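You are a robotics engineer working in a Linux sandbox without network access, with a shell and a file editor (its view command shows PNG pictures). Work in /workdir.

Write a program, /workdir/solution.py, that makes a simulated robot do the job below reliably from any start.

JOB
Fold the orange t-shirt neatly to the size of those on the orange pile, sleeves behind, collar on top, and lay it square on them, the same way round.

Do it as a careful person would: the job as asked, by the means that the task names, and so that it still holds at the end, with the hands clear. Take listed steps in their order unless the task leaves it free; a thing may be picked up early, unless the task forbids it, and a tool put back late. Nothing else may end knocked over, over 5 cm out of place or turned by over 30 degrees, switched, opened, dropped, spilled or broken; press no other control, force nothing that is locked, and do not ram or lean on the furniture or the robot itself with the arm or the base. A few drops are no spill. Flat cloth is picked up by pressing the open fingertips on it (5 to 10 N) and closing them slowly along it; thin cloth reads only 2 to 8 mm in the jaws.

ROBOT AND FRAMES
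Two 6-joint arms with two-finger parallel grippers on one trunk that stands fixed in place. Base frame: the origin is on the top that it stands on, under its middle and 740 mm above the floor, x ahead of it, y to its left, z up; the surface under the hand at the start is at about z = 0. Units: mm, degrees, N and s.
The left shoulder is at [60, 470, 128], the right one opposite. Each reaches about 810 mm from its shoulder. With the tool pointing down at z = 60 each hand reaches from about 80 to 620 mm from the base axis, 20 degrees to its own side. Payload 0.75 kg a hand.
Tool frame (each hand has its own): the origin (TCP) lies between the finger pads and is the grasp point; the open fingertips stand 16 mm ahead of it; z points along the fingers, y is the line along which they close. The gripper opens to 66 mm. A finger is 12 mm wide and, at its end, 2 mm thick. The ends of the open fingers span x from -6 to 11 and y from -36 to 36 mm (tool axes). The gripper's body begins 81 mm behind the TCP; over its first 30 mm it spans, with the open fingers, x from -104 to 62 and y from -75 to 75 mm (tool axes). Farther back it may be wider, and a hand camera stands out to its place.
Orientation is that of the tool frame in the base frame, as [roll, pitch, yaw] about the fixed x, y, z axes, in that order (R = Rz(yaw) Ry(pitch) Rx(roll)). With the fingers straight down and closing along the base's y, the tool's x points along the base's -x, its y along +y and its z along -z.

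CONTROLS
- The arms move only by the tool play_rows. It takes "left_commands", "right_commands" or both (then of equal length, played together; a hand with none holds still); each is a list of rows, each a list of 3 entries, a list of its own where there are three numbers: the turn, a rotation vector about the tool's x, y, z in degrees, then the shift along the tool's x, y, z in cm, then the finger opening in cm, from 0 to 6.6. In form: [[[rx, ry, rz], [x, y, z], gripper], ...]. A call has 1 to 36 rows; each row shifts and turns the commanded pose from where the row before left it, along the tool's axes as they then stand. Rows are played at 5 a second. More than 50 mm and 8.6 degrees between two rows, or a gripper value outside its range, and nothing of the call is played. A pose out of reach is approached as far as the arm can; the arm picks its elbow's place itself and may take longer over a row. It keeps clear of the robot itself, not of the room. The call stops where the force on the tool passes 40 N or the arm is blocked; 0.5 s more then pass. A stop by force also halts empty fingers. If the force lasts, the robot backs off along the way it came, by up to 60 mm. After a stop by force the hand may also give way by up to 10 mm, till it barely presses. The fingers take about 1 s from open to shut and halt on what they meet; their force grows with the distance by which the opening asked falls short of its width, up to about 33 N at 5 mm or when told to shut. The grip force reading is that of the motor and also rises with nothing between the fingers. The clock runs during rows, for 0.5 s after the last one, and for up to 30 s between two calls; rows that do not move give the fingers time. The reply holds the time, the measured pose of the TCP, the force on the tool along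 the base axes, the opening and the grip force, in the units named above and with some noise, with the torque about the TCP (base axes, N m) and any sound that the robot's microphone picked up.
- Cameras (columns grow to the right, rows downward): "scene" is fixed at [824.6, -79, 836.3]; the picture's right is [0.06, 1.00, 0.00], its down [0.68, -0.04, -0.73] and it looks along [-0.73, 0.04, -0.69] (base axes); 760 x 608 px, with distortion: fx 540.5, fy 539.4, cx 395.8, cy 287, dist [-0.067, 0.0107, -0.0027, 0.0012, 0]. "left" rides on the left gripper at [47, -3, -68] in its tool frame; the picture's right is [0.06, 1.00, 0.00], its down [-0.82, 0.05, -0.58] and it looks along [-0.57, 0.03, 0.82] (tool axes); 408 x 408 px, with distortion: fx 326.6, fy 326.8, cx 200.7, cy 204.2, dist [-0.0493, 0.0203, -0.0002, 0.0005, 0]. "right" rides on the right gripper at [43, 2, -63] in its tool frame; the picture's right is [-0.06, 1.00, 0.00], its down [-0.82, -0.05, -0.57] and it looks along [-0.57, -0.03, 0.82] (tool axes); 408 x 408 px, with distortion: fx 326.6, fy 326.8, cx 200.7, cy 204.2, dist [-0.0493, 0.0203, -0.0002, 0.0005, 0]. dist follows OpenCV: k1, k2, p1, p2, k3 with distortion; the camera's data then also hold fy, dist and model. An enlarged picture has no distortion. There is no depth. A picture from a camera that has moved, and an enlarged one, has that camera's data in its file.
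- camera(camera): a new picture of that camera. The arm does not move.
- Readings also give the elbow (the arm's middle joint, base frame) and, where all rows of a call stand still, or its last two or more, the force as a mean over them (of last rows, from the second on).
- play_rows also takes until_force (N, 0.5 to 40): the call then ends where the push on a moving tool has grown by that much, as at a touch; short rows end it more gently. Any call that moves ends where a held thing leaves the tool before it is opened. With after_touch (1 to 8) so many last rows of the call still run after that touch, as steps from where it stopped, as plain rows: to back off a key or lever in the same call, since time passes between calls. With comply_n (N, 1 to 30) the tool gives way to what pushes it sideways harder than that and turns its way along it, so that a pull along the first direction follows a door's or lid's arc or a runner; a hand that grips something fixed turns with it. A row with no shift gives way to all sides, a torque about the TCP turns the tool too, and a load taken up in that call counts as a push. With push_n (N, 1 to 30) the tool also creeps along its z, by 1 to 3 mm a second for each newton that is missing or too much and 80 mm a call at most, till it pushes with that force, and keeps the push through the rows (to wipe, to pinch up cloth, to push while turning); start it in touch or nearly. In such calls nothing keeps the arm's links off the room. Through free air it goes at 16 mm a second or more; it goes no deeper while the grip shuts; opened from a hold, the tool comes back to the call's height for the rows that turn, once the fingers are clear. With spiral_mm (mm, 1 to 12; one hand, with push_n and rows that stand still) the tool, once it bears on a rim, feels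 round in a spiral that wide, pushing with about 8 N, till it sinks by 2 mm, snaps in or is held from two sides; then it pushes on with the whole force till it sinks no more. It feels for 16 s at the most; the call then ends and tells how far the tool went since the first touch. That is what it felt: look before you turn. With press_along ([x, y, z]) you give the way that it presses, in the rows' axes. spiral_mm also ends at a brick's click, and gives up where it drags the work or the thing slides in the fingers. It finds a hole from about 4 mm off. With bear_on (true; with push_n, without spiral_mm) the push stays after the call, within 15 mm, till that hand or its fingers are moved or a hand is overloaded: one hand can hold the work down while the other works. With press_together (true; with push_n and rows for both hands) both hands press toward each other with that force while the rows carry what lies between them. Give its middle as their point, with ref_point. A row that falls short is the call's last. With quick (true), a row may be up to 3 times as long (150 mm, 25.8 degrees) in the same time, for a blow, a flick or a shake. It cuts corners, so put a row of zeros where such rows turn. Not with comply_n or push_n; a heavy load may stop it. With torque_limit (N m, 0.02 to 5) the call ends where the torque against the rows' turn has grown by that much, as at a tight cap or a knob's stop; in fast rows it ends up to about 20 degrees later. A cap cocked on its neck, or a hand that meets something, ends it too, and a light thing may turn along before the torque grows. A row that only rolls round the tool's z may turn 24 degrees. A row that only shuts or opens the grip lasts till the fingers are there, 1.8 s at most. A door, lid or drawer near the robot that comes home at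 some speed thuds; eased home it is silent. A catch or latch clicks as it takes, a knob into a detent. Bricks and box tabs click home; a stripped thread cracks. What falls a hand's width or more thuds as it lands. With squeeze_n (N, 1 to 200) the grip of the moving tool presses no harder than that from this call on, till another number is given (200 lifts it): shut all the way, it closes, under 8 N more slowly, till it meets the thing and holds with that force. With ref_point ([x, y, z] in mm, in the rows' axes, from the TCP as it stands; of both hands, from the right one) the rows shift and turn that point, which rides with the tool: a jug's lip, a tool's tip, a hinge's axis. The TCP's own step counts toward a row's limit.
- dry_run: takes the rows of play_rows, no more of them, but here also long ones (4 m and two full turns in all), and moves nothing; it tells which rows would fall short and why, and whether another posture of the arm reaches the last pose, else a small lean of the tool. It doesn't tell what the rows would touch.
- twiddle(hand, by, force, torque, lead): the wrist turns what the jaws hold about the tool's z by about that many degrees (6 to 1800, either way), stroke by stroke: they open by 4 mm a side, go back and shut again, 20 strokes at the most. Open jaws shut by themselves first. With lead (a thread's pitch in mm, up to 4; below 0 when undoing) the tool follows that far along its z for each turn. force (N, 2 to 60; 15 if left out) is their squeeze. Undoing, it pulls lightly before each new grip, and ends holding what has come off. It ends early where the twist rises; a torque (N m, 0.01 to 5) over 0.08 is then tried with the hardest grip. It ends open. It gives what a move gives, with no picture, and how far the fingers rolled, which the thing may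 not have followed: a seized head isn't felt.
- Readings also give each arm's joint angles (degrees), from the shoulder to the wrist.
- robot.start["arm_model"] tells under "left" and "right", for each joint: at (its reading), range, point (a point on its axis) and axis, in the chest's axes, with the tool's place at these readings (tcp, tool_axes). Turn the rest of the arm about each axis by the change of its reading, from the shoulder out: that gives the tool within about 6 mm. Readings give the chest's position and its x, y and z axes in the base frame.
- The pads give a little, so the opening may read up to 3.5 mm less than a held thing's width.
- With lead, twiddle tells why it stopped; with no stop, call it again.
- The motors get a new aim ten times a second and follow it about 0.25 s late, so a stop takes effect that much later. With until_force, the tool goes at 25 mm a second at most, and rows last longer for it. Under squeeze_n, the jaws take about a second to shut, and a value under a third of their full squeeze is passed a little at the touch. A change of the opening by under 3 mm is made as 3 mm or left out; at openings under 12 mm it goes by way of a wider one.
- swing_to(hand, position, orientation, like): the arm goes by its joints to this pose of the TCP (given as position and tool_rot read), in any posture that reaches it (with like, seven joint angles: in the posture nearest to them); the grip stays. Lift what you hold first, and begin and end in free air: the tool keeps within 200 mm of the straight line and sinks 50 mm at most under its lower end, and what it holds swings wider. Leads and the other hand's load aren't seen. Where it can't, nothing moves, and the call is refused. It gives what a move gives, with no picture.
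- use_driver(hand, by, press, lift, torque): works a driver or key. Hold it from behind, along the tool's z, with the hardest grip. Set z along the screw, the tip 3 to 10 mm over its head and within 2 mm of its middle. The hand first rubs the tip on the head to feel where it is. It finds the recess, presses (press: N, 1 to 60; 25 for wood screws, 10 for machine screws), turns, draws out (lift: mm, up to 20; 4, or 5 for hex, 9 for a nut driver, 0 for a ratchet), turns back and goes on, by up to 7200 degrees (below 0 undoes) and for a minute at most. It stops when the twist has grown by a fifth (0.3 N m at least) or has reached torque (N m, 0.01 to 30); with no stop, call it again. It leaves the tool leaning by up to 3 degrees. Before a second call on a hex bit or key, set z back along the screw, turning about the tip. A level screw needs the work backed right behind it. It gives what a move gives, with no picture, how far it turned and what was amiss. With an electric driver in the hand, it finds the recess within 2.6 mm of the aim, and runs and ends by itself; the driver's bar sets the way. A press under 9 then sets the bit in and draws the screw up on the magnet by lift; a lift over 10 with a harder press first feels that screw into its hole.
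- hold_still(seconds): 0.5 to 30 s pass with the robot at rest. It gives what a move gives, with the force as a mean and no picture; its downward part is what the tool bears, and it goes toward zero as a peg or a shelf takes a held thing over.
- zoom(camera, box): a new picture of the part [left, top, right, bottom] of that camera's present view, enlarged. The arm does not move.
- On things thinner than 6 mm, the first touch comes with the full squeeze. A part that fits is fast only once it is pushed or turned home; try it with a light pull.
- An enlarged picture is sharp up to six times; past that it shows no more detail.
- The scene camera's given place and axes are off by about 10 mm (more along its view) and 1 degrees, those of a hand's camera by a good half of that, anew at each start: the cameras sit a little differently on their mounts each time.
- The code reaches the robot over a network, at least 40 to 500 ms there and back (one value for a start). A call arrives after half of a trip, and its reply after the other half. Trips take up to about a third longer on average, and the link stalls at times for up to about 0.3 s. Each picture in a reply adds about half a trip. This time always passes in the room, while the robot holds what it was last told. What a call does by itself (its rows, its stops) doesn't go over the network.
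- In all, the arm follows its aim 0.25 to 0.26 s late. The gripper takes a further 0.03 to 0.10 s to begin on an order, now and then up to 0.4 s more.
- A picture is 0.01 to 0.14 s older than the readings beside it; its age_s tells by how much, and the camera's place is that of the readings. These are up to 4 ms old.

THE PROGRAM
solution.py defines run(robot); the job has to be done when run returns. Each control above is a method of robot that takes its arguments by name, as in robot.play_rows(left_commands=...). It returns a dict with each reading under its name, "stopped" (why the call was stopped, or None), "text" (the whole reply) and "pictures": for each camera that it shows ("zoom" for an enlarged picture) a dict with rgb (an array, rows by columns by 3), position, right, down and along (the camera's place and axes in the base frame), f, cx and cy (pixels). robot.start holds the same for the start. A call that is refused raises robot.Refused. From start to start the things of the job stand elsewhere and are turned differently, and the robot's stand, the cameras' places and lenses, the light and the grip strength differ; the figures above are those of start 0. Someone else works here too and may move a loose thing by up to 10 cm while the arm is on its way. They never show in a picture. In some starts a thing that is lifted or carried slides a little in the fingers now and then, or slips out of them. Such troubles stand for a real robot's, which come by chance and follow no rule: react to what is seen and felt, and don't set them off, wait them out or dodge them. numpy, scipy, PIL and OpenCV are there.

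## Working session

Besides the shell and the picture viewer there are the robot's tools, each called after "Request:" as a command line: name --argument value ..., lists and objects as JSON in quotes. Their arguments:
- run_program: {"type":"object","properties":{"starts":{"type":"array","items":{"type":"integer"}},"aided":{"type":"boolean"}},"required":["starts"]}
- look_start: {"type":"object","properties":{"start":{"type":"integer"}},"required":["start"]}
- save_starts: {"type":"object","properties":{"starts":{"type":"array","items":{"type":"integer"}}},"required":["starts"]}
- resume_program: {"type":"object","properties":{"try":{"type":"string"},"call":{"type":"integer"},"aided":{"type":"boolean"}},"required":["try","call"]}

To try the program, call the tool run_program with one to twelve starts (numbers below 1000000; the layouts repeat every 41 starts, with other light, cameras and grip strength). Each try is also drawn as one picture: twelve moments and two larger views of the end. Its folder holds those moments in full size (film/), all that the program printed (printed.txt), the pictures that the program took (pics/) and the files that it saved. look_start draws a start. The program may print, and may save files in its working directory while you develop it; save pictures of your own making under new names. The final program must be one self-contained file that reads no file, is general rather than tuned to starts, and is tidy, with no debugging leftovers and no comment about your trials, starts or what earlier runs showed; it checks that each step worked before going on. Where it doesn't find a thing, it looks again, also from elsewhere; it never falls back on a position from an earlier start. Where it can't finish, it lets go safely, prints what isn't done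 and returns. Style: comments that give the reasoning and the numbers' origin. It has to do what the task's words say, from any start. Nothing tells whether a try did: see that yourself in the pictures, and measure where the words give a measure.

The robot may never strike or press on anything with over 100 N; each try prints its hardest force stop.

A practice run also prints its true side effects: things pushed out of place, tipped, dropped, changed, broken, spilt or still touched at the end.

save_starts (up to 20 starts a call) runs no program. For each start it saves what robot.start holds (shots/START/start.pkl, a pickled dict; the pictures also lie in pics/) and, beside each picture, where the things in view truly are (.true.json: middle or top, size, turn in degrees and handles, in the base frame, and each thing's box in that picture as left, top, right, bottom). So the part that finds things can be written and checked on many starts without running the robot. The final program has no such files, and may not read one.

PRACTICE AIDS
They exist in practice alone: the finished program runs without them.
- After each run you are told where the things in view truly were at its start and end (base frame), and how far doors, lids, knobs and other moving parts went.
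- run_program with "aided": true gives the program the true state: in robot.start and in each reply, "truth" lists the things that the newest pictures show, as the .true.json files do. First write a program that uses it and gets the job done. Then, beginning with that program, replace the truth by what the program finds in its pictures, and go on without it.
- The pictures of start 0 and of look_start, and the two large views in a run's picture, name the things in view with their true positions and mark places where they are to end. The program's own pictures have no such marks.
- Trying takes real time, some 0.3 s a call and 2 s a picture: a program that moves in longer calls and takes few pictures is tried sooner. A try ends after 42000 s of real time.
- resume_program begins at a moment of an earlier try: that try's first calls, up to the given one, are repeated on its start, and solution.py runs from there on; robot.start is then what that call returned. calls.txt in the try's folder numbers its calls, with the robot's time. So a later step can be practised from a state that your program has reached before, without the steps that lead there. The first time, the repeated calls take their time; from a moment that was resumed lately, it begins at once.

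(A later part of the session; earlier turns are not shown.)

```bash
cd /workdir; ls dev; wc -l dev/*.py | tail -40
```

```text
a.py
after.sh
big.py
brief.py
build.sh
c.py
d.py
dry.pkl
e10.py
e11.py
e11lib.py
e12.py
e12lib.py
e13.py
e14.py
e15.py
e16.py
e17.py
e18.py
e19.py
e20.py
e21.py
e22.py
e8.py
e8lib.py
e9.py
ed.py
f.py
fake.py
fin.py
fits.py
g.py
k.py
lay.pkl
lay.py
layouts.py
lib0.py
looks.py
m.py
old
p.py
peeks.py
pushes.py
r.py
res.sh
s.py
sc.py
t10.py
t11.py
t12.py
t13.py
t14.py
t15.py
t16.py
t17.py
t18.py
t19.py
t7.py
t8.py
t9.py
u.py
v.py
vis0.py
w.py
y.py
z.py
    61 dev/e8lib.py
    59 dev/e9.py
     4 dev/ed.py
   118 dev/f.py
    21 dev/fake.py
    13 dev/fin.py
    23 dev/fits.py
   193 dev/g.py
   315 dev/k.py
    17 dev/lay.py
     8 dev/layouts.py
    96 dev/lib0.py
    28 dev/looks.py
   398 dev/m.py
   123 dev/p.py
     8 dev/peeks.py
    21 dev/pushes.py
    22 dev/r.py
   110 dev/s.py
    11 dev/sc.py
    28 dev/t10.py
     3 dev/t11.py
    22 dev/t12.py
    23 dev/t13.py
    17 dev/t14.py
    16 dev/t15.py
    39 dev/t16.py
    17 dev/t17.py
    21 dev/t18.py
    18 dev/t19.py
    12 dev/t7.py
    22 dev/t8.py
     4 dev/t9.py
   144 dev/u.py
   198 dev/v.py
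    35 dev/vis0.py
    90 dev/w.py
   110 dev/y.py
   290 dev/z.py
  3790 total
```

```bash
cd /workdir/dev; cat k.py
```

```text
from contextlib import suppress
from functools import cache, partial
from itertools import product

import cv2
import numpy as np
from scipy import ndimage
from scipy.optimize import least_squares
from scipy.sparse import csr_matrix
from scipy.sparse.csgraph import dijkstra
from scipy.spatial.transform import Rotation
import pickle, time  #D
_log = open('log.txt', 'a')  #D
np.set_printoptions(precision=1, suppress=True, linewidth=200)  #D
def log(*a): print(*a, file=_log, flush=True)  #D
def dump(name, x): pickle.dump(x, open(name + '.pkl', 'wb'))  #D

# ---------------------------------------------------------------------------
# The arms
# ---------------------------------------------------------------------------

HANDS = ('left', 'right')
SIDE = {'left': 1, 'right': -1}
SHOULDER = {hand: np.array([60.0, 470.0 * SIDE[hand], 128.0]) for hand in HANDS}
# Link lengths, the upper arm's kink and the joint ranges, as in arm_model.
UPPER_ARM, FOREARM, HAND, KINK = 305.9, 300.0, 199.7, 11.2
# The ranges are cut by the 5 degrees that a reading may be off. The elbow stays bent and
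# the wrist on one side of straight, so that the arm never passes a singular posture.
JOINT_MIN = np.array([-170.0, -99.0, 24.0, -160.0, 14.0, -169.0])
JOINT_MAX = np.array([170.0, 67.0, 172.0, 160.0, 121.0, 169.0])
FINGERTIP = np.array([2.5, 0.0, 16.0])  # middle of the fingers' ends, tool frame
FULLY_OPEN = 66.0
# Balls (x, y, z, radius; tool frame) round the finger rail, the motor, the camera,
# the wrist, the fingers and their tips.
HAND_BALLS = np.array([[0, 55, -100, 28], [0, -55, -100, 28], [-72, 0, -100, 36], [42, 0, -82, 28],
                       [0, 0, -120, 42], [0, 0, -195, 45], [0, 0, -40, 30], [0, 0, 4, 24]], float)
ARM_BALL = 36.0
BALL_RADII = np.r_[HAND_BALLS[:, 3], np.full(5, ARM_BALL)]
ARM_GAP = 20.0            # the robot refuses to bring the two arms' balls nearer than about 15 mm
POLE_RADIUS = 28.0        # the trunk, a pole on the base axis
POLE_FOOT_RADIUS = 50.0
POLE_HEAD = (540.0, 95.0)  # above this height its head stands out this far
ARM_FOOT_RADIUS = 120.0
TABLE_HALF_WIDTH = 540.0  # the table reaches at least as far as the arms' feet
WALL_GAP = 80.0           # a wall may stand this little beyond its end
# From and to which y the arms may move; it grows on the pile's side.
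FREE_Y = np.array([-1, 1]) * (TABLE_HALF_WIDTH + WALL_GAP)
ROW_MM, ROW_DEGREES = 48.0, 8.3  # just under what play_rows allows for a row


def turn(axis, degrees):
    """Rotation matrices about the x (0), y (1) or z (2) axis."""
    angle = np.radians(np.asarray(degrees, float))
    i, j = (axis + 1) % 3, (axis + 2) % 3
    matrix = np.zeros(angle.shape + (3, 3))
    matrix[..., axis, axis] = 1
    matrix[..., i, i] = matrix[..., j, j] = np.cos(angle)
    matrix[..., j, i] = np.sin(angle)
    matrix[..., i, j] = -np.sin(angle)
    return matrix


def unit(vector):
    return vector / np.linalg.norm(vector, axis=-1, keepdims=True)


def heading(vector):
    return np.degrees(np.arctan2(vector[1], vector[0]))


def toward(degrees):
    return np.array([np.cos(np.radians(degrees)), np.sin(np.radians(degrees))])


def left_of(vector):
    return np.array([-vector[1], vector[0]])


def wrap(degrees):
    return (degrees + 180) % 360 - 180


def directions_of(degrees):
    return np.moveaxis(toward(degrees), 0, -1)


def distance(a, b):
    return np.linalg.norm(np.asarray(a, float) - b, axis=-1)


def forward(hand, q):
    """Elbow, wrist, TCP and tool axes for joint angles q (..., 6)."""
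    waist = turn(2, q[..., 0])
    elbow = SHOULDER[hand] + UPPER_ARM * (waist @ turn(1, q[..., 1] + KINK))[..., 2]
    forearm = waist @ turn(1, q[..., 1] + q[..., 2])
    wrist = elbow + FOREARM * forearm[..., 2]
    axes = forearm @ turn(2, q[..., 3]) @ turn(1, q[..., 4]) @ turn(2, q[..., 5])
    return elbow, wrist, wrist + HAND * axes[..., 2], axes


def inverse(hand, tcp, axes):
    """Joint angles for tool poses; out of reach they show a straight elbow."""
    wrist = tcp - HAND * axes[..., 2] - SHOULDER[hand]
    span = np.clip(np.linalg.norm(wrist, axis=-1), 20, UPPER_ARM + FOREARM - 1e-6)
    waist = np.degrees(np.arctan2(wrist[..., 1], wrist[..., 0]))
    upper = np.degrees(np.arctan2(np.hypot(wrist[..., 0], wrist[..., 1]), wrist[..., 2])
                       - np.arccos((UPPER_ARM**2 + span**2 - FOREARM**2) / (2 * UPPER_ARM * span)))
    bend = np.degrees(np.arccos((span**2 - UPPER_ARM**2 - FOREARM**2) / (2 * UPPER_ARM * FOREARM)))
    rest = np.swapaxes(turn(2, waist) @ turn(1, upper + bend), -1, -2) @ axes
    wrist_angles = np.degrees([np.arctan2(rest[..., 1, 2], rest[..., 0, 2]),
                               np.arccos(np.clip(rest[..., 2, 2], -1, 1)),
                               np.arctan2(rest[..., 2, 1], -rest[..., 2, 0])])
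    return np.stack([waist, upper - KINK, bend + KINK, *wrist_angles], -1)


def fingertip(hand, q):
    _, _, tcp, axes = forward(hand, q)
    return tcp + axes @ FINGERTIP


def balls(hand, q):
    """Centres (..., ball, 3) of the balls that stand for the hand and the forearm."""
    elbow, wrist, tcp, axes = forward(hand, q)
    on_hand = tcp[..., None, :] + HAND_BALLS[:, :3] @ np.swapaxes(axes, -1, -2)
    on_arm = elbow[..., None, :] + np.linspace(0, 0.8, 5)[:, None] * (wrist - elbow)[..., None, :]
    return np.concatenate([on_hand, on_arm], -2)


def allowed(hand, q, leeway=0.0):
    """Within the joint ranges and clear of the pole, the arm's foot, the table and the walls."""
    centres = balls(hand, q)
    x, y, z = np.moveaxis(centres, -1, 0)
    # By height, how far from the pole's axis and from its own the robot keeps an arm, as dry_run tells.
    pole = np.where(z + BALL_RADII > POLE_HEAD[0], POLE_HEAD[1] + 12, np.interp(z, [40, 100, 220], [72, 56, 42]))
    foot = np.interp(z, [200, 260], [125, 90])
    off_foot = np.hypot(x - SHOULDER[hand][0], y - SHOULDER[hand][1]) > foot + BALL_RADII - leeway
    return (((q >= JOINT_MIN) & (q <= JOINT_MAX)).all(-1)
            & (np.hypot(x, y) > pole + BALL_RADII - leeway / 2).all(-1)
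            & ((y - BALL_RADII > FREE_Y[0] - leeway) & (y + BALL_RADII < FREE_Y[1] + leeway)).all(-1)
            & off_foot[..., :len(HAND_BALLS)].all(-1)
            & (z > BALL_RADII + 6)[..., :len(HAND_BALLS) - 2].all(-1))


def reaches(hand, tips, axes, bend):
    """For many poses of the fingertips at once: whether the arm gets there with its elbow bent this much."""
    q = inverse(hand, tips - axes @ FINGERTIP, axes)
    good = ((q >= JOINT_MIN) & (q <= JOINT_MAX)).all(-1) & (q[..., 2] > bend)
    good[good] = allowed(hand, q[good])
    return good


def arm_gap(postures):
    """The least gap between the two arms, over one or many postures of each."""
    gaps = distance(balls('left', postures['left'])[..., :, None, :], balls('right', postures['right'])[..., None, :, :])
    return (gaps - BALL_RADII[:, None] - BALL_RADII).min()


def tool_axes(yaw, lean=0.0, tilt=0.0):
    """Fingers down, closing across the heading yaw; lean swings them toward that heading
    (the fingertips stay level), tilt to its left."""
    return turn(2, yaw) @ turn(0, tilt) @ turn(1, -np.asarray(lean, float)) @ np.diag([-1.0, 1.0, -1.0])


def posture(hand, tip, yaw, level=False, lean=0.0, tilt=0.0):
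    """Joint angles that put the fingertips at tip, as near to the given lean and tilt as the
    arm allows, or None. With level, the tilt is kept exactly."""
    axes = tool_axes(yaw, lean, tilt)
    q = inverse(hand, tip - axes @ FINGERTIP, axes)
    if q[2] > 42 and allowed(hand, q):
        return q
    leans, tilts = np.meshgrid(np.arange(-55.0, 56, 5) if level else np.arange(-80.0, 81, 5),
                               [0.0] if level else np.arange(-70.0, 71, 7))
    leans, tilts = leans.ravel(), tilts.ravel()
    axes = tool_axes(yaw, leans, tilt + tilts)
    q = inverse(hand, tip - axes @ FINGERTIP, axes)
    # A nearly straight elbow follows poorly, so some lean is the smaller evil.
    cost = (leans - lean)**2 + 2 * tilts**2 + 2 * np.maximum(42 - q[:, 2], 0)**2
    within = np.nonzero(((q >= JOINT_MIN) & (q <= JOINT_MAX)).all(1))[0]
    good = within[allowed(hand, q[within])]
    return q[good[np.argmin(cost[good])]] if len(good) else None


def between(q_from, q_to, count=12):
    return q_from + np.linspace(0, 1, count + 1)[1:, None] * (q_to - q_from)


class Blocked(Exception):
    """A move was stopped or fell short."""


class Arms:
    """Moves the arms by true joint angles: the readings plus the offsets from calibration."""

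    def __init__(self, robot):
        self.robot = robot
        self.reply = robot.start
        self.offset = {hand: np.zeros(6) for hand in HANDS}
        self.commanded = {hand: self.read_pose(hand) for hand in HANDS}
        self.opening = {hand: min(FULLY_OPEN, robot.start[hand + '_width']) for hand in HANDS}
        self.holding = set()
        self.park = {hand: posture(hand, np.array([300.0, 420.0 * SIDE[hand], 270.0]), 0.0) for hand in HANDS}

    def read_pose(self, hand):
        return (np.array(self.reply[hand + '_position'], float),
                Rotation.from_euler('xyz', self.reply[hand + '_tool_rot'], degrees=True).as_matrix())

    def read_joints(self, hand):
        # The pose is read more finely than the joint angles are.
        return inverse(hand, *self.read_pose(hand))

    def joints(self, hand):
        return self.read_joints(hand) + self.offset[hand]

    def aim(self, hand):
        return inverse(hand, *self.commanded[hand]) + self.offset[hand]

    def tip(self, hand):
        return fingertip(hand, self.joints(hand))

    def width(self, hand):
        return self.reply[hand + '_width']

    def play(self, steps):
        """steps: a list of (aims, opening, pace). aims gives some hands joint angles, opening
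        is in mm for these hands (None keeps it) and pace is the longest shift of a row."""
        hands = [hand for hand in HANDS if any(hand in aims for aims, _, _ in steps)]
        now = {hand: self.aim(hand) for hand in hands}
        poses = {hand: [self.commanded[hand]] for hand in hands}
        openings = {hand: [] for hand in hands}
        for aims, opening, pace in steps:
            goal = {**now, **aims}
            count = 1
            while True:
                ahead = {hand: forward(hand, between(now[hand], goal[hand], count) - self.offset[hand])[2:] for hand in hands}
                excess = max(self._excess(*ahead[hand], *poses[hand][-1], min(pace, ROW_MM)) for hand in hands)
                if excess <= 1:
                    break
                if count > 200:
                    raise Blocked('the arm is not where its joints say')
                count = int(np.ceil(count * excess))
            for hand in hands:
                if opening is not None and hand in aims:
                    self.opening[hand] = opening
                poses[hand] += zip(*ahead[hand])
                openings[hand] += [self.opening[hand]] * count
            now = goal
        total = len(openings[hands[0]])
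        for first in range(0, total, 36):
            last = min(first + 36, total)
            rows = {hand + '_commands': [self._row(poses[hand][i], poses[hand][i + 1], openings[hand][i])
                                         for i in range(first, last)] for hand in hands}
            t0, c0 = time.time(), self.reply['clock']  #D
            self.reply = self.robot.play_rows(**rows)
            trouble = self.reply['stopped'] or next((key for key in self.reply if 'out of reach' in key), None)
            for hand in hands:
                self.commanded[hand] = self.read_pose(hand) if trouble else poses[hand][last]
            log('  play t=%.1f rows %d sim %.1f real %.0f' % (self.reply['clock'], last - first, self.reply['clock'] - c0, time.time() - t0), *['%s tip %s err %s F %s w %.1f/%.0f' % (h[0], self.tip(h), self.read_pose(h)[0] - poses[h][last][0], np.array(self.reply[h + '_force']), self.width(h), self.reply[h + '_finger_force']) for h in hands])  #D
            if trouble:
                log('TROUBLE', trouble, self.reply.get(trouble))  #D
                raise Blocked(trouble)

    @staticmethod
    def _excess(tcp, axes, tcp_before, axes_before, mm):
        """How many times as long as allowed the longest of the rows through these poses is."""
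        shifts = distance(tcp, np.vstack([tcp_before, tcp[:-1]]))
        turns = Rotation.from_matrix(np.swapaxes(np.vstack([axes_before[None], axes[:-1]]), 1, 2) @ axes).magnitude()
        return max(shifts.max() / mm, np.degrees(turns.max()) / ROW_DEGREES)

    @staticmethod
    def _row(before, after, opening):
        turned = Rotation.from_matrix(before[1].T @ after[1]).as_rotvec(degrees=True)
        shift = before[1].T @ (after[0] - before[0])
        return [turned.tolist(), (shift / 10).tolist(), float(opening) / 10]

    def keeps_apart(self, postures):
        """Whether these postures keep the arms clear of each other, or at least no nearer than now."""
        now = {hand: self.aim(hand) for hand in HANDS}
        return arm_gap({**now, **postures}) > min(ARM_GAP, arm_gap(now) - 2)

    def route(self, hand, goal, floor=130.0):
        """Postures that lead the empty hand to goal, high over the table, or None."""
        start = self.aim(hand)
        ends = fingertip(hand, np.array([start, goal]))
        raised = [np.r_[q[0], -12, 75, q[3:]] for q in (start, goal)]
        lifted_first = start - [0, 10, 0, 0, 0, 0]
        for stops in ([goal], [lifted_first, goal], [raised[1], goal], [*raised, goal], [self.park[hand], goal],
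                      [raised[0], self.park[hand], raised[1], goal]):
            path = np.vstack([between(a, b) for a, b in zip([start] + stops, stops)])[1:]
            tips = fingertip(hand, path)
            # From a low end the fingertips climb to the floor at 1 in 3 or steeper.
            lowest = np.minimum((ends[:, 2] + distance(tips[:, None, :2], ends[:, :2]) / 3).min(1) - 12, floor)
            if allowed(hand, path, leeway=12).all() and self.keeps_apart({hand: path}) and (tips[:, 2] > lowest).all():
                return stops
        return None

    def travel(self, hand, goal, opening=FULLY_OPEN):
        stops = self.route(hand, goal)
        if stops is None:
            return False
        if np.abs(goal - self.aim(hand)).max() > 0.5 or opening != self.opening[hand]:
            self.play([({hand: q}, opening, ROW_MM) for q in stops])
        return True

    def go_park(self, *hands):
        """Parks these hands, or both. Whichever has a free way goes first; where none has, each
        goes as far as the robot lets it."""
        waiting = list(hands or HANDS)
        for free_way in (True, True, False, True, True, False):
            for hand in list(waiting):
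                with suppress(Blocked):
                    if not free_way:
                        self.play([({hand: self.aim(hand) - [0, 10, 0, 0, 0, 0]}, FULLY_OPEN, ROW_MM),
                                   ({hand: self.park[hand]}, FULLY_OPEN, ROW_MM)])
                    if self.travel(hand, self.park[hand]):
                        waiting.remove(hand)
```

```bash
cd /workdir/dev; cat a.py; cat w.py
```

```text
# ---------------------------------------------------------------------------
# Taking hold of cloth and carrying it
# ---------------------------------------------------------------------------

HOVER_Z = 85.0     # fingertips clear a heap
AIM_Z = 28.0       # here the lag of the soft joints is read and made up for
PRESS_Z = -3.0     # the cloth is met at 3 mm and the arm gives about 1 mm a newton: 5 to 10 N
PRESS_SLIDE = 5.0  # under that push the soft joints let the fingertips slide this far outward
FELT_MOST = 11.0   # the table is felt up to 7 mm higher than reckoned
EMPTY = 1.0        # shut jaws read 0, and 2 to 8 mm with cloth


def solve_path(hand, way, skew, flip, level, give, hover_z):
    """(strain, postures) that hover over the way's first row and go through all its rows, or None.
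    The jaws are alike both ways round; flip -1 is the way round opposite to the rows' heading."""
    path, strains = [], []
    for *point, yaw, lean, tilt in [[*way[0, :2], way[0, 2] + hover_z, *way[0, 3:]], *way]:
        wish = (yaw + skew + 90 * (1 - flip), flip * lean, flip * tilt)
        q = posture(hand, np.array(point), wish[0], level or len(path) < 2, *wish[1:])
        if q is None or (path and np.abs(q - path[-1]).max() > 110):
            return None
        strains.append(1 - forward(hand, q)[3][:, 2] @ tool_axes(*wish)[:, 2])
        if path and strains[-1] > 1 - np.cos(np.radians(give)):
            return None
        path.append(q)
    path = np.array(path)
    if not allowed(hand, np.vstack([between(a, b, 4) for a, b in zip(path, path[1:])]), leeway=5).all():
        return None
    return 3 * strains[1] + strains[-1] + np.mean(strains) + np.abs(path[:, 5]).max() / 1500 + abs(skew) / 100, path


def touches(hand, path, box, postures=slice(None), parts=slice(None)):
    """Whether these parts of the arm come within 5 mm of a box on the table, in these postures of the path."""
    centres = balls(hand, path[postures])[..., parts, :]
    beyond = np.concatenate([np.abs(box.local(centres[..., :2])) - (box.length / 2, box.width / 2),
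                             centres[..., 2:] - box.top], -1)
    return (distance(np.maximum(beyond, 0), 0) < BALL_RADII[parts] + 5).any()


class Carry:
    """One grip with one or both hands, and the way that the fingertips go from there."""

    def __init__(self, ways, opening=44.0, pace=ROW_MM, skews=(0, 25, -25), level=False, give=180.0, hover_z=HOVER_Z,
                 boxes=()):
        """ways: for each hand rows of x, y, z, the heading of the ridge in its jaws, lean and tilt.
        skews: by how much the ridge may be turned where the arm could not reach otherwise.
        level: the tilt is kept all the way. give: by how many degrees the fingers may point otherwise.
        boxes: things to keep clear of, each as the arguments of touches after the postures."""
        self.ways = {hand: np.pad(way, ((0, 0), (0, 6 - way.shape[1]))) for hand, way in ways.items()}
        self.opening, self.pace = opening, pace
        self.footprint = None  # points round where the cloth will lie
        self.paths, self.strain = {}, np.inf
        choices = []
        for hand, way in self.ways.items():
            found = []
            for skew in skews:
                if min((strain for strain, _ in found), default=1) > 0.6 or (len(ways) == 2 and len(skews) > 3):
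                    found += filter(None, (solve_path(hand, way, skew, flip, level, give, hover_z) for flip in (1, -1)))
            found = [(strain, path) for strain, path in found if not any(touches(hand, path, *box) for box in boxes)]
            if not found:
                return
            choices.append(found)
        for chosen in sorted(product(*choices), key=lambda chosen: sum(strain for strain, _ in chosen)):
            paths = {hand: path for hand, (_, path) in zip(ways, chosen)}
            if len(ways) == 1 or arm_gap(paths) > ARM_GAP:
                self.paths, self.strain = paths, sum(strain for strain, _ in chosen)
                return

    @property
    def possible(self):
        return np.isfinite(self.strain)

    def postures(self, number):
        """Number 0 hovers, number 1 is at the first row."""
        return {hand: path[number] for hand, path in self.paths.items()}

    def __len__(self):
        return 1 + len(next(iter(self.ways.values())))


def easiest(carries):
    return min((carry for carry in carries if carry and carry.possible), key=lambda carry: carry.strain, default=None)


def first_possible(costs, build, traits, tries=30):
    """The cheapest candidate that the arms can carry out. Those whose traits are less than 1
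    from a failed one's would likely fail too, and so move down the list."""
    ranks = costs.copy()
    for _ in range(tries):
        number = np.argmin(ranks)
        if np.isinf(ranks[number]):
            break
        carry = build(number)
        if carry and carry.possible:
            carry.strain += costs[number] / 30
            return carry
        ranks[distance(traits, traits[number]) < 1] += 8
        ranks[number] = np.inf
    return None


def pinch_strain(hand, points, yaws):
    """For many points at once: by how much the hand must lean to pinch there; inf where it cannot."""
    leans = np.arange(-45.0, 46, 15)
    strain = np.full(len(points), np.inf)
    for flip in (0, 180):
        axes = tool_axes(np.asarray(yaws, float)[..., None] + flip, leans)
        good = reaches(hand, lifted(points, 0.0)[:, None], axes, 36)
        strain = np.minimum(strain, np.where(good, 3 - 3 * np.cos(np.radians(leans)), np.inf).min(1))
    return strain


def shifted(hand, q, shift):
    """The posture with the hand shifted, but not turned."""
    _, _, tcp, axes = forward(hand, q)
    return inverse(hand, tcp + shift, axes)


def smooth(corners, spacing=70.0):
    """Rows along a polyline, no more than spacing mm and 45 degrees of heading apart."""
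    corners = np.array(corners, float)
    rows = [corners[0]]
    for a, b in zip(corners, corners[1:]):
        count = max(1, distance(a[:3], b[:3]) / spacing, np.abs(a - b)[3:4].sum() / 45)
        rows += list(between(a, b, int(np.ceil(count))))
    return np.array(rows)


def hover(arms, carry):
    hands = list(carry.paths)
    for hand in HANDS:
        if hand not in hands:
            arms.go_park(hand)
    for order in (hands, hands[::-1]):
        if all(arms.travel(hand, carry.paths[hand][0], carry.opening) for hand in order):
            return
        arms.go_park()
    raise Blocked('no way to the cloth')


def shut(arms, postures):
    arms.play([(postures, 0.0, ROW_MM)])
    arms.holding = set(postures)
    if min(arms.width(hand) for hand in postures) < EMPTY:
        raise Blocked('the fingers caught no cloth')


def press_z(hand, q):
    """The arm is the stiffer the nearer to its foot it presses."""
    return np.interp(distance(fingertip(hand, q)[:2], SHOULDER[hand][:2]), [230, 420], [0, PRESS_Z])


def pinch(arms, carry):
    hover(arms, carry)
    down = carry.postures(1)
    over = {hand: shifted(hand, q, [0, 0, AIM_Z]) for hand, q in down.items()}
    arms.play([(over, None, 30)])
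    pressed = {}
    for hand, q in down.items():
        lag = np.clip(fingertip(hand, over[hand]) - arms.tip(hand), -10, 10)
        inward = unit(SHOULDER[hand][:2] - arms.tip(hand)[:2])
        pressed[hand] = shifted(hand, q, lag + [*PRESS_SLIDE * inward, press_z(hand, q)])
    arms.play([(pressed, None, 14)])
    shut(arms, pressed)
    log('pinched', [(h, arms.tip(h), fingertip(h, down[h]), arms.width(h)) for h in down])  #D


def follow(arms, carry, first=2, last=None):
    arms.play([(carry.postures(number), None, carry.pace) for number in range(first, last or len(carry))])
    if min(arms.width(hand) for hand in carry.paths) < EMPTY:
        raise Blocked('the cloth slipped out')


def feel_table(arms, postures):
    """Sets the fingertips down where they should just meet the table, and tells how much higher they do."""
    over = {hand: shifted(hand, q, [0, 0, 22]) for hand, q in postures.items()}
    arms.play([(over, None, 20)])
    lags = {hand: np.clip(fingertip(hand, q) - arms.tip(hand), -10, 10) for hand, q in over.items()}
    arms.play([({hand: shifted(hand, q, lags[hand] + [0, 0, press_z(hand, q) + 1]) for hand, q in postures.items()}, None, 10)])
    felt = {hand: (arms.tip(hand) - fingertip(hand, q))[2] for hand, q in postures.items()}
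    log('  felt', felt)  #D
    if max(felt.values()) > FELT_MOST:
        raise Blocked('the fingertips came down on something')
    return felt


def glide(arms, stretches, rises, pace, most=(np.inf, np.inf)):
    """Follows lists of postures, each hand higher by its rise. After each list the soft joints' lag
    is read and made up for. most: how far a hand may lag and ride up. Returns the last aims."""
    lags = {hand: np.array([0, 0, 2.0]) for hand in rises}
    for stretch in stretches:
        aims = [{hand: shifted(hand, q, lags[hand] + [0, 0, rises[hand]]) for hand, q in postures.items()}
                for postures in stretch]
        arms.play([(postures, None, pace) for postures in aims])
        for hand, q in stretch[-1].items():
            short = fingertip(hand, q) + [0, 0, rises[hand]] - arms.tip(hand)
            if np.hypot(*short[:2]) > most[0] or -short[2] > most[1]:
                raise Blocked('the fingertips are held up')
            lags[hand] += np.array([0.5, 0.5, 0.8]) * np.clip(short, -8, 8)
    return aims[-1]


def let_go(arms, hands, opening, outs=None):
    """Opens a little, so as not to shove the cloth, draws the fingers out of it and rises.
    outs: each hand's way out; along its fingers if not given."""
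    def next_step(postures, choices):
        postures = dict(postures)
        for hand, q in postures.items():
            postures[hand] = next((choice for choice in choices(hand, q) if allowed(hand, choice, 10)
                                   and arms.keeps_apart({**postures, hand: choice})), q)
        return postures

    def ways_out(hand, q):
        out = outs[hand] if outs else np.array([0, 0, 4]) - 26 * forward(hand, q)[3][:, 2]
        return [shifted(hand, q, part * out) for part in (1, 0.6)]

    def ways_up(hand, q):
        # Where the arm is too short to rise straight, it swings up from the shoulder.
        return [shifted(hand, q, [0, 0, 65]), q - [0, 7, 0, 0, 0, 0], shifted(hand, q, [0, 0, 30])]

    here = {hand: arms.aim(hand) for hand in hands}
    free = next_step(here, ways_out)
    arms.holding = set()
    with suppress(Blocked):
        arms.play([(here, opening, ROW_MM)])
    with suppress(Blocked):
        arms.play([(free, None, 18), (next_step(free, ways_up), None, 30)])


def pinch_and_carry(arms, carry):
    pinch(arms, carry)
    follow(arms, carry)
    let_go(arms, list(carry.paths), carry.opening - 16)


def release(arms, hands, opening):
    """Lets go; cloth that a stopped move has left hanging is lowered first."""
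    for hand in sorted(arms.holding):
        tip, lowered = arms.tip(hand), None
        if tip[2] > 130 and arms.width(hand) > EMPTY:
            lowered = posture(hand, np.r_[tip[:2], 100.0], heading(-forward(hand, arms.aim(hand))[3][:, 0]))
        if lowered is not None and len(arms.route(hand, lowered, floor=60.0) or ()) == 1:
            with suppress(Blocked):
                arms.play([({hand: lowered}, None, 30)])
    let_go(arms, hands, opening)


# ---------------------------------------------------------------------------
# Where there is room
# ---------------------------------------------------------------------------

TO_ROBOT = np.minimum(distance(GRID, 0) - POLE_FOOT_RADIUS,
                      np.min([distance(GRID, SHOULDER[hand][:2]) for hand in HANDS], 0) - ARM_FOOT_RADIUS)


class Room:
    """The free part of the table."""

    def __init__(self, pile, far_edge):
        x, y = GRID[..., 0], GRID[..., 1]
        self.far_edge = far_edge
        self.to_ends = np.minimum.reduce([x + 70, y - FREE_Y[0] - WALL_GAP, FREE_Y[1] - WALL_GAP - y])
        self.to_edge = np.minimum(far_edge - x, self.to_ends)
        self.to_things = np.minimum(signed_distance(polygon_mask(pile.corners())) - 8, TO_ROBOT)
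        self.clearance = np.minimum(self.to_things, self.to_edge)

    def crowding(self, points, margin=25.0):
        """How much points (..., n, 2) lack of their margin to anything."""
        return (np.maximum(margin - map_value(self.clearance, points), 0)**2).mean(-1)**0.5


def placings(step=30.0, angle_step=15.0):
    """A grid of places and headings on the table: the places, the headings and their unit vectors."""
    x, y, angle = (part.ravel() for part in np.meshgrid(
        np.arange(30.0, 620, step), np.arange(-420.0, 421, step), np.arange(0.0, 360, angle_step)))
    return np.c_[x, y], angle, directions_of(angle)


def placed(shape, places, directions):
    """A shape (n, 2) at each of the places, its x along each of the directions."""
    lefts = directions[..., ::-1] * (-1, 1)
    return places[..., None, :] + shape[..., :1] * directions[..., None, :] + shape[..., 1:] * lefts[..., None, :]


def stretch(hand, points, easy=570.0):
    """How far points lie beyond where the hand reaches with its fingers about down."""
    far = distance(points, SHOULDER[hand][:2])
    return np.maximum(far - easy, 0) + np.maximum(230 - far, 0)


# ---------------------------------------------------------------------------
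# Onto the pile
# ---------------------------------------------------------------------------
# Hung from one hand a folded shirt falls apart, and dragged it shoves the pile's top shirt off.
# So each hand slides a finger under one side, near the fold, and holds all layers there.

SCOOP_TILT, SCOOP_OPENING = -55.0, 60.0  # any flatter, and the finger rail would meet the table
SCOOP_RUN, SCOOP_DEPTH = 24.0, 26.0      # the lower finger glides from this far outside to this far under
# From the lower fingertip to the middle between both, forward and up.
SCOOP_AHEAD, SCOOP_RISE = (SCOOP_OPENING / 2 + 1) * toward(-SCOOP_TILT)
FROM_FOLD = 62.0   # near enough to the fold for the hem to hang, far enough to hold the sleeves
TAUT = 5.0         # each hand draws this far outward, or the shirt sags between them
RELEASE_Z = 31.0   # over the pile; the lower finger drops as the jaws open and must not drag it
# The collar meets the pile first; from there the hands swing down to the fold's end. Rows of how
# far from the collar's edge and how high they are, as parts of the length that hangs.
LAY_ARC = np.array([[0.1, 1.1], [0.15, 0.92], [0.45, 0.75], [0.72, 0.52], [0.9, 0.28], [1.0, 0.0]])


def arc_over(pile, stack):
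    """The grips' middle while the stack is laid on the pile: along the pile from its centre, and z."""
    if FROM_FOLD < 100:
        hang = stack.length - FROM_FOLD
        return np.c_[stack.length / 2 - hang * LAY_ARC[:, 0], pile.top + np.maximum(hang * LAY_ARC[:, 1] + 12, RELEASE_Z)]
    return np.c_[FROM_FOLD * LAY_ARC[:, 0] - stack.length / 2, pile.top + np.maximum(FROM_FOLD * LAY_ARC[:, 1] + 12, RELEASE_Z)]


def scoop_hand(stack, side):
    return 'left' if side * stack.up[0] > 0 else 'right'


def plan_transfer(stack, mask, pile):
    """The Carry that takes the folded shirt from the table onto the pile, or None."""
    spine = stack.point(np.array([FROM_FOLD - stack.length / 2, 0.0]))
    first = heading(stack.up)
    last = first + wrap(heading(pile.up) - first)
    arc = [[*(pile.centre + along * pile.up), z, last] for along, z in arc_over(pile, stack)]
    back = stack.up * (1 if FROM_FOLD < 100 else -1)
    poses = np.vstack([[*spine, 70, first], [*(spine + 20 * back), 140, first],
                       smooth([[*(spine + 40 * back), arc[0][2], first], arc[0]], 80), arc[1:]])
    ways = {}
    for side in (1, -1):
        out = side * left_of(stack.up)
        reach = edge_at(mask, spine, out) - SCOOP_AHEAD
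        rows = [[*(spine + (reach + step) * out), SCOOP_RISE, first] for step in (SCOOP_RUN, -SCOOP_DEPTH)]
        rows += [[*((x, y) + side * (reach - SCOOP_DEPTH + TAUT * (z > 70)) * toward(angle + 90)), z, angle]
                 for x, y, z, angle in poses]
        ways[scoop_hand(stack, side)] = np.c_[np.array(rows) + [0, 0, 0, 90 * side - 90],
                                              np.tile([0, SCOOP_TILT], (len(rows), 1))]
    return easiest([Carry(ways, SCOOP_OPENING, 22.0, (0,), give=20.0, boxes=[(pile, slice(5))])])


def transfer_costs(stack, pile, poses):
    """For many poses of the pile: below 1 where both hands reach it, even if a push should miss by
    a few centimetres, else inf. That is just behind the fold, since the hands need the room at the sides."""
    gap = -stack.local(poses[:, :2])[:, 0] - (stack.length + pile.length) / 2
    # Off the middle, the far arm reaches best when the collar points outward a little.
    askew = wrap(poses[:, 2] - 180 + 0.11 * poses[:, 1])
    costs = np.max(np.abs([(gap - 42) / 28, poses[:, 1] / 110, askew / 14]), 0)
    return np.where(costs < 1, costs, np.inf)


def scoop(arms, carry):
    hover(arms, carry)
    felt = feel_table(arms, carry.postures(1))
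    # A tilted finger jams if it presses while it slides, so it keeps 2 mm above the table.
    steps = [[{hand: shifted(hand, path[1], part * (carry.ways[hand][1] - carry.ways[hand][0])[:3])
               for hand, path in carry.paths.items()}] for part in np.linspace(0, 1, 6)]
    shut(arms, glide(arms, steps, {hand: height + 2 for hand, height in felt.items()}, 8))
    return felt


def transfer(arms, carry):
    felt = scoop(arms, carry)
    log('  scooped', {h: (arms.tip(h), arms.width(h)) for h in HANDS})  #D
    peek(arms)  #D
    follow(arms, carry, 3, 5); peek(arms)  #D
    follow(arms, carry, 5, 6); peek(arms)  #D
    follow(arms, carry, 6, len(carry) - 5)
    peek(arms)  #D
    glide(arms, [[carry.postures(number) for number in numbers] for numbers in ((-5,), (-4, -3), (-2,), (-1,))], felt, carry.pace)
    if min(arms.width(hand) for hand in HANDS) < EMPTY:
        raise Blocked('the cloth slipped out')
    peek(arms)  #D
    let_go(arms, HANDS, 30.0, {hand: np.r_[55 * toward(way[-1, 3] + 90), 16] for hand, way in carry.ways.items()})


def peek(arms):  #D
    if globals().get('PEEK'): [arms.robot.camera(camera=c) for c in ('scene', 'left')]  #D
```

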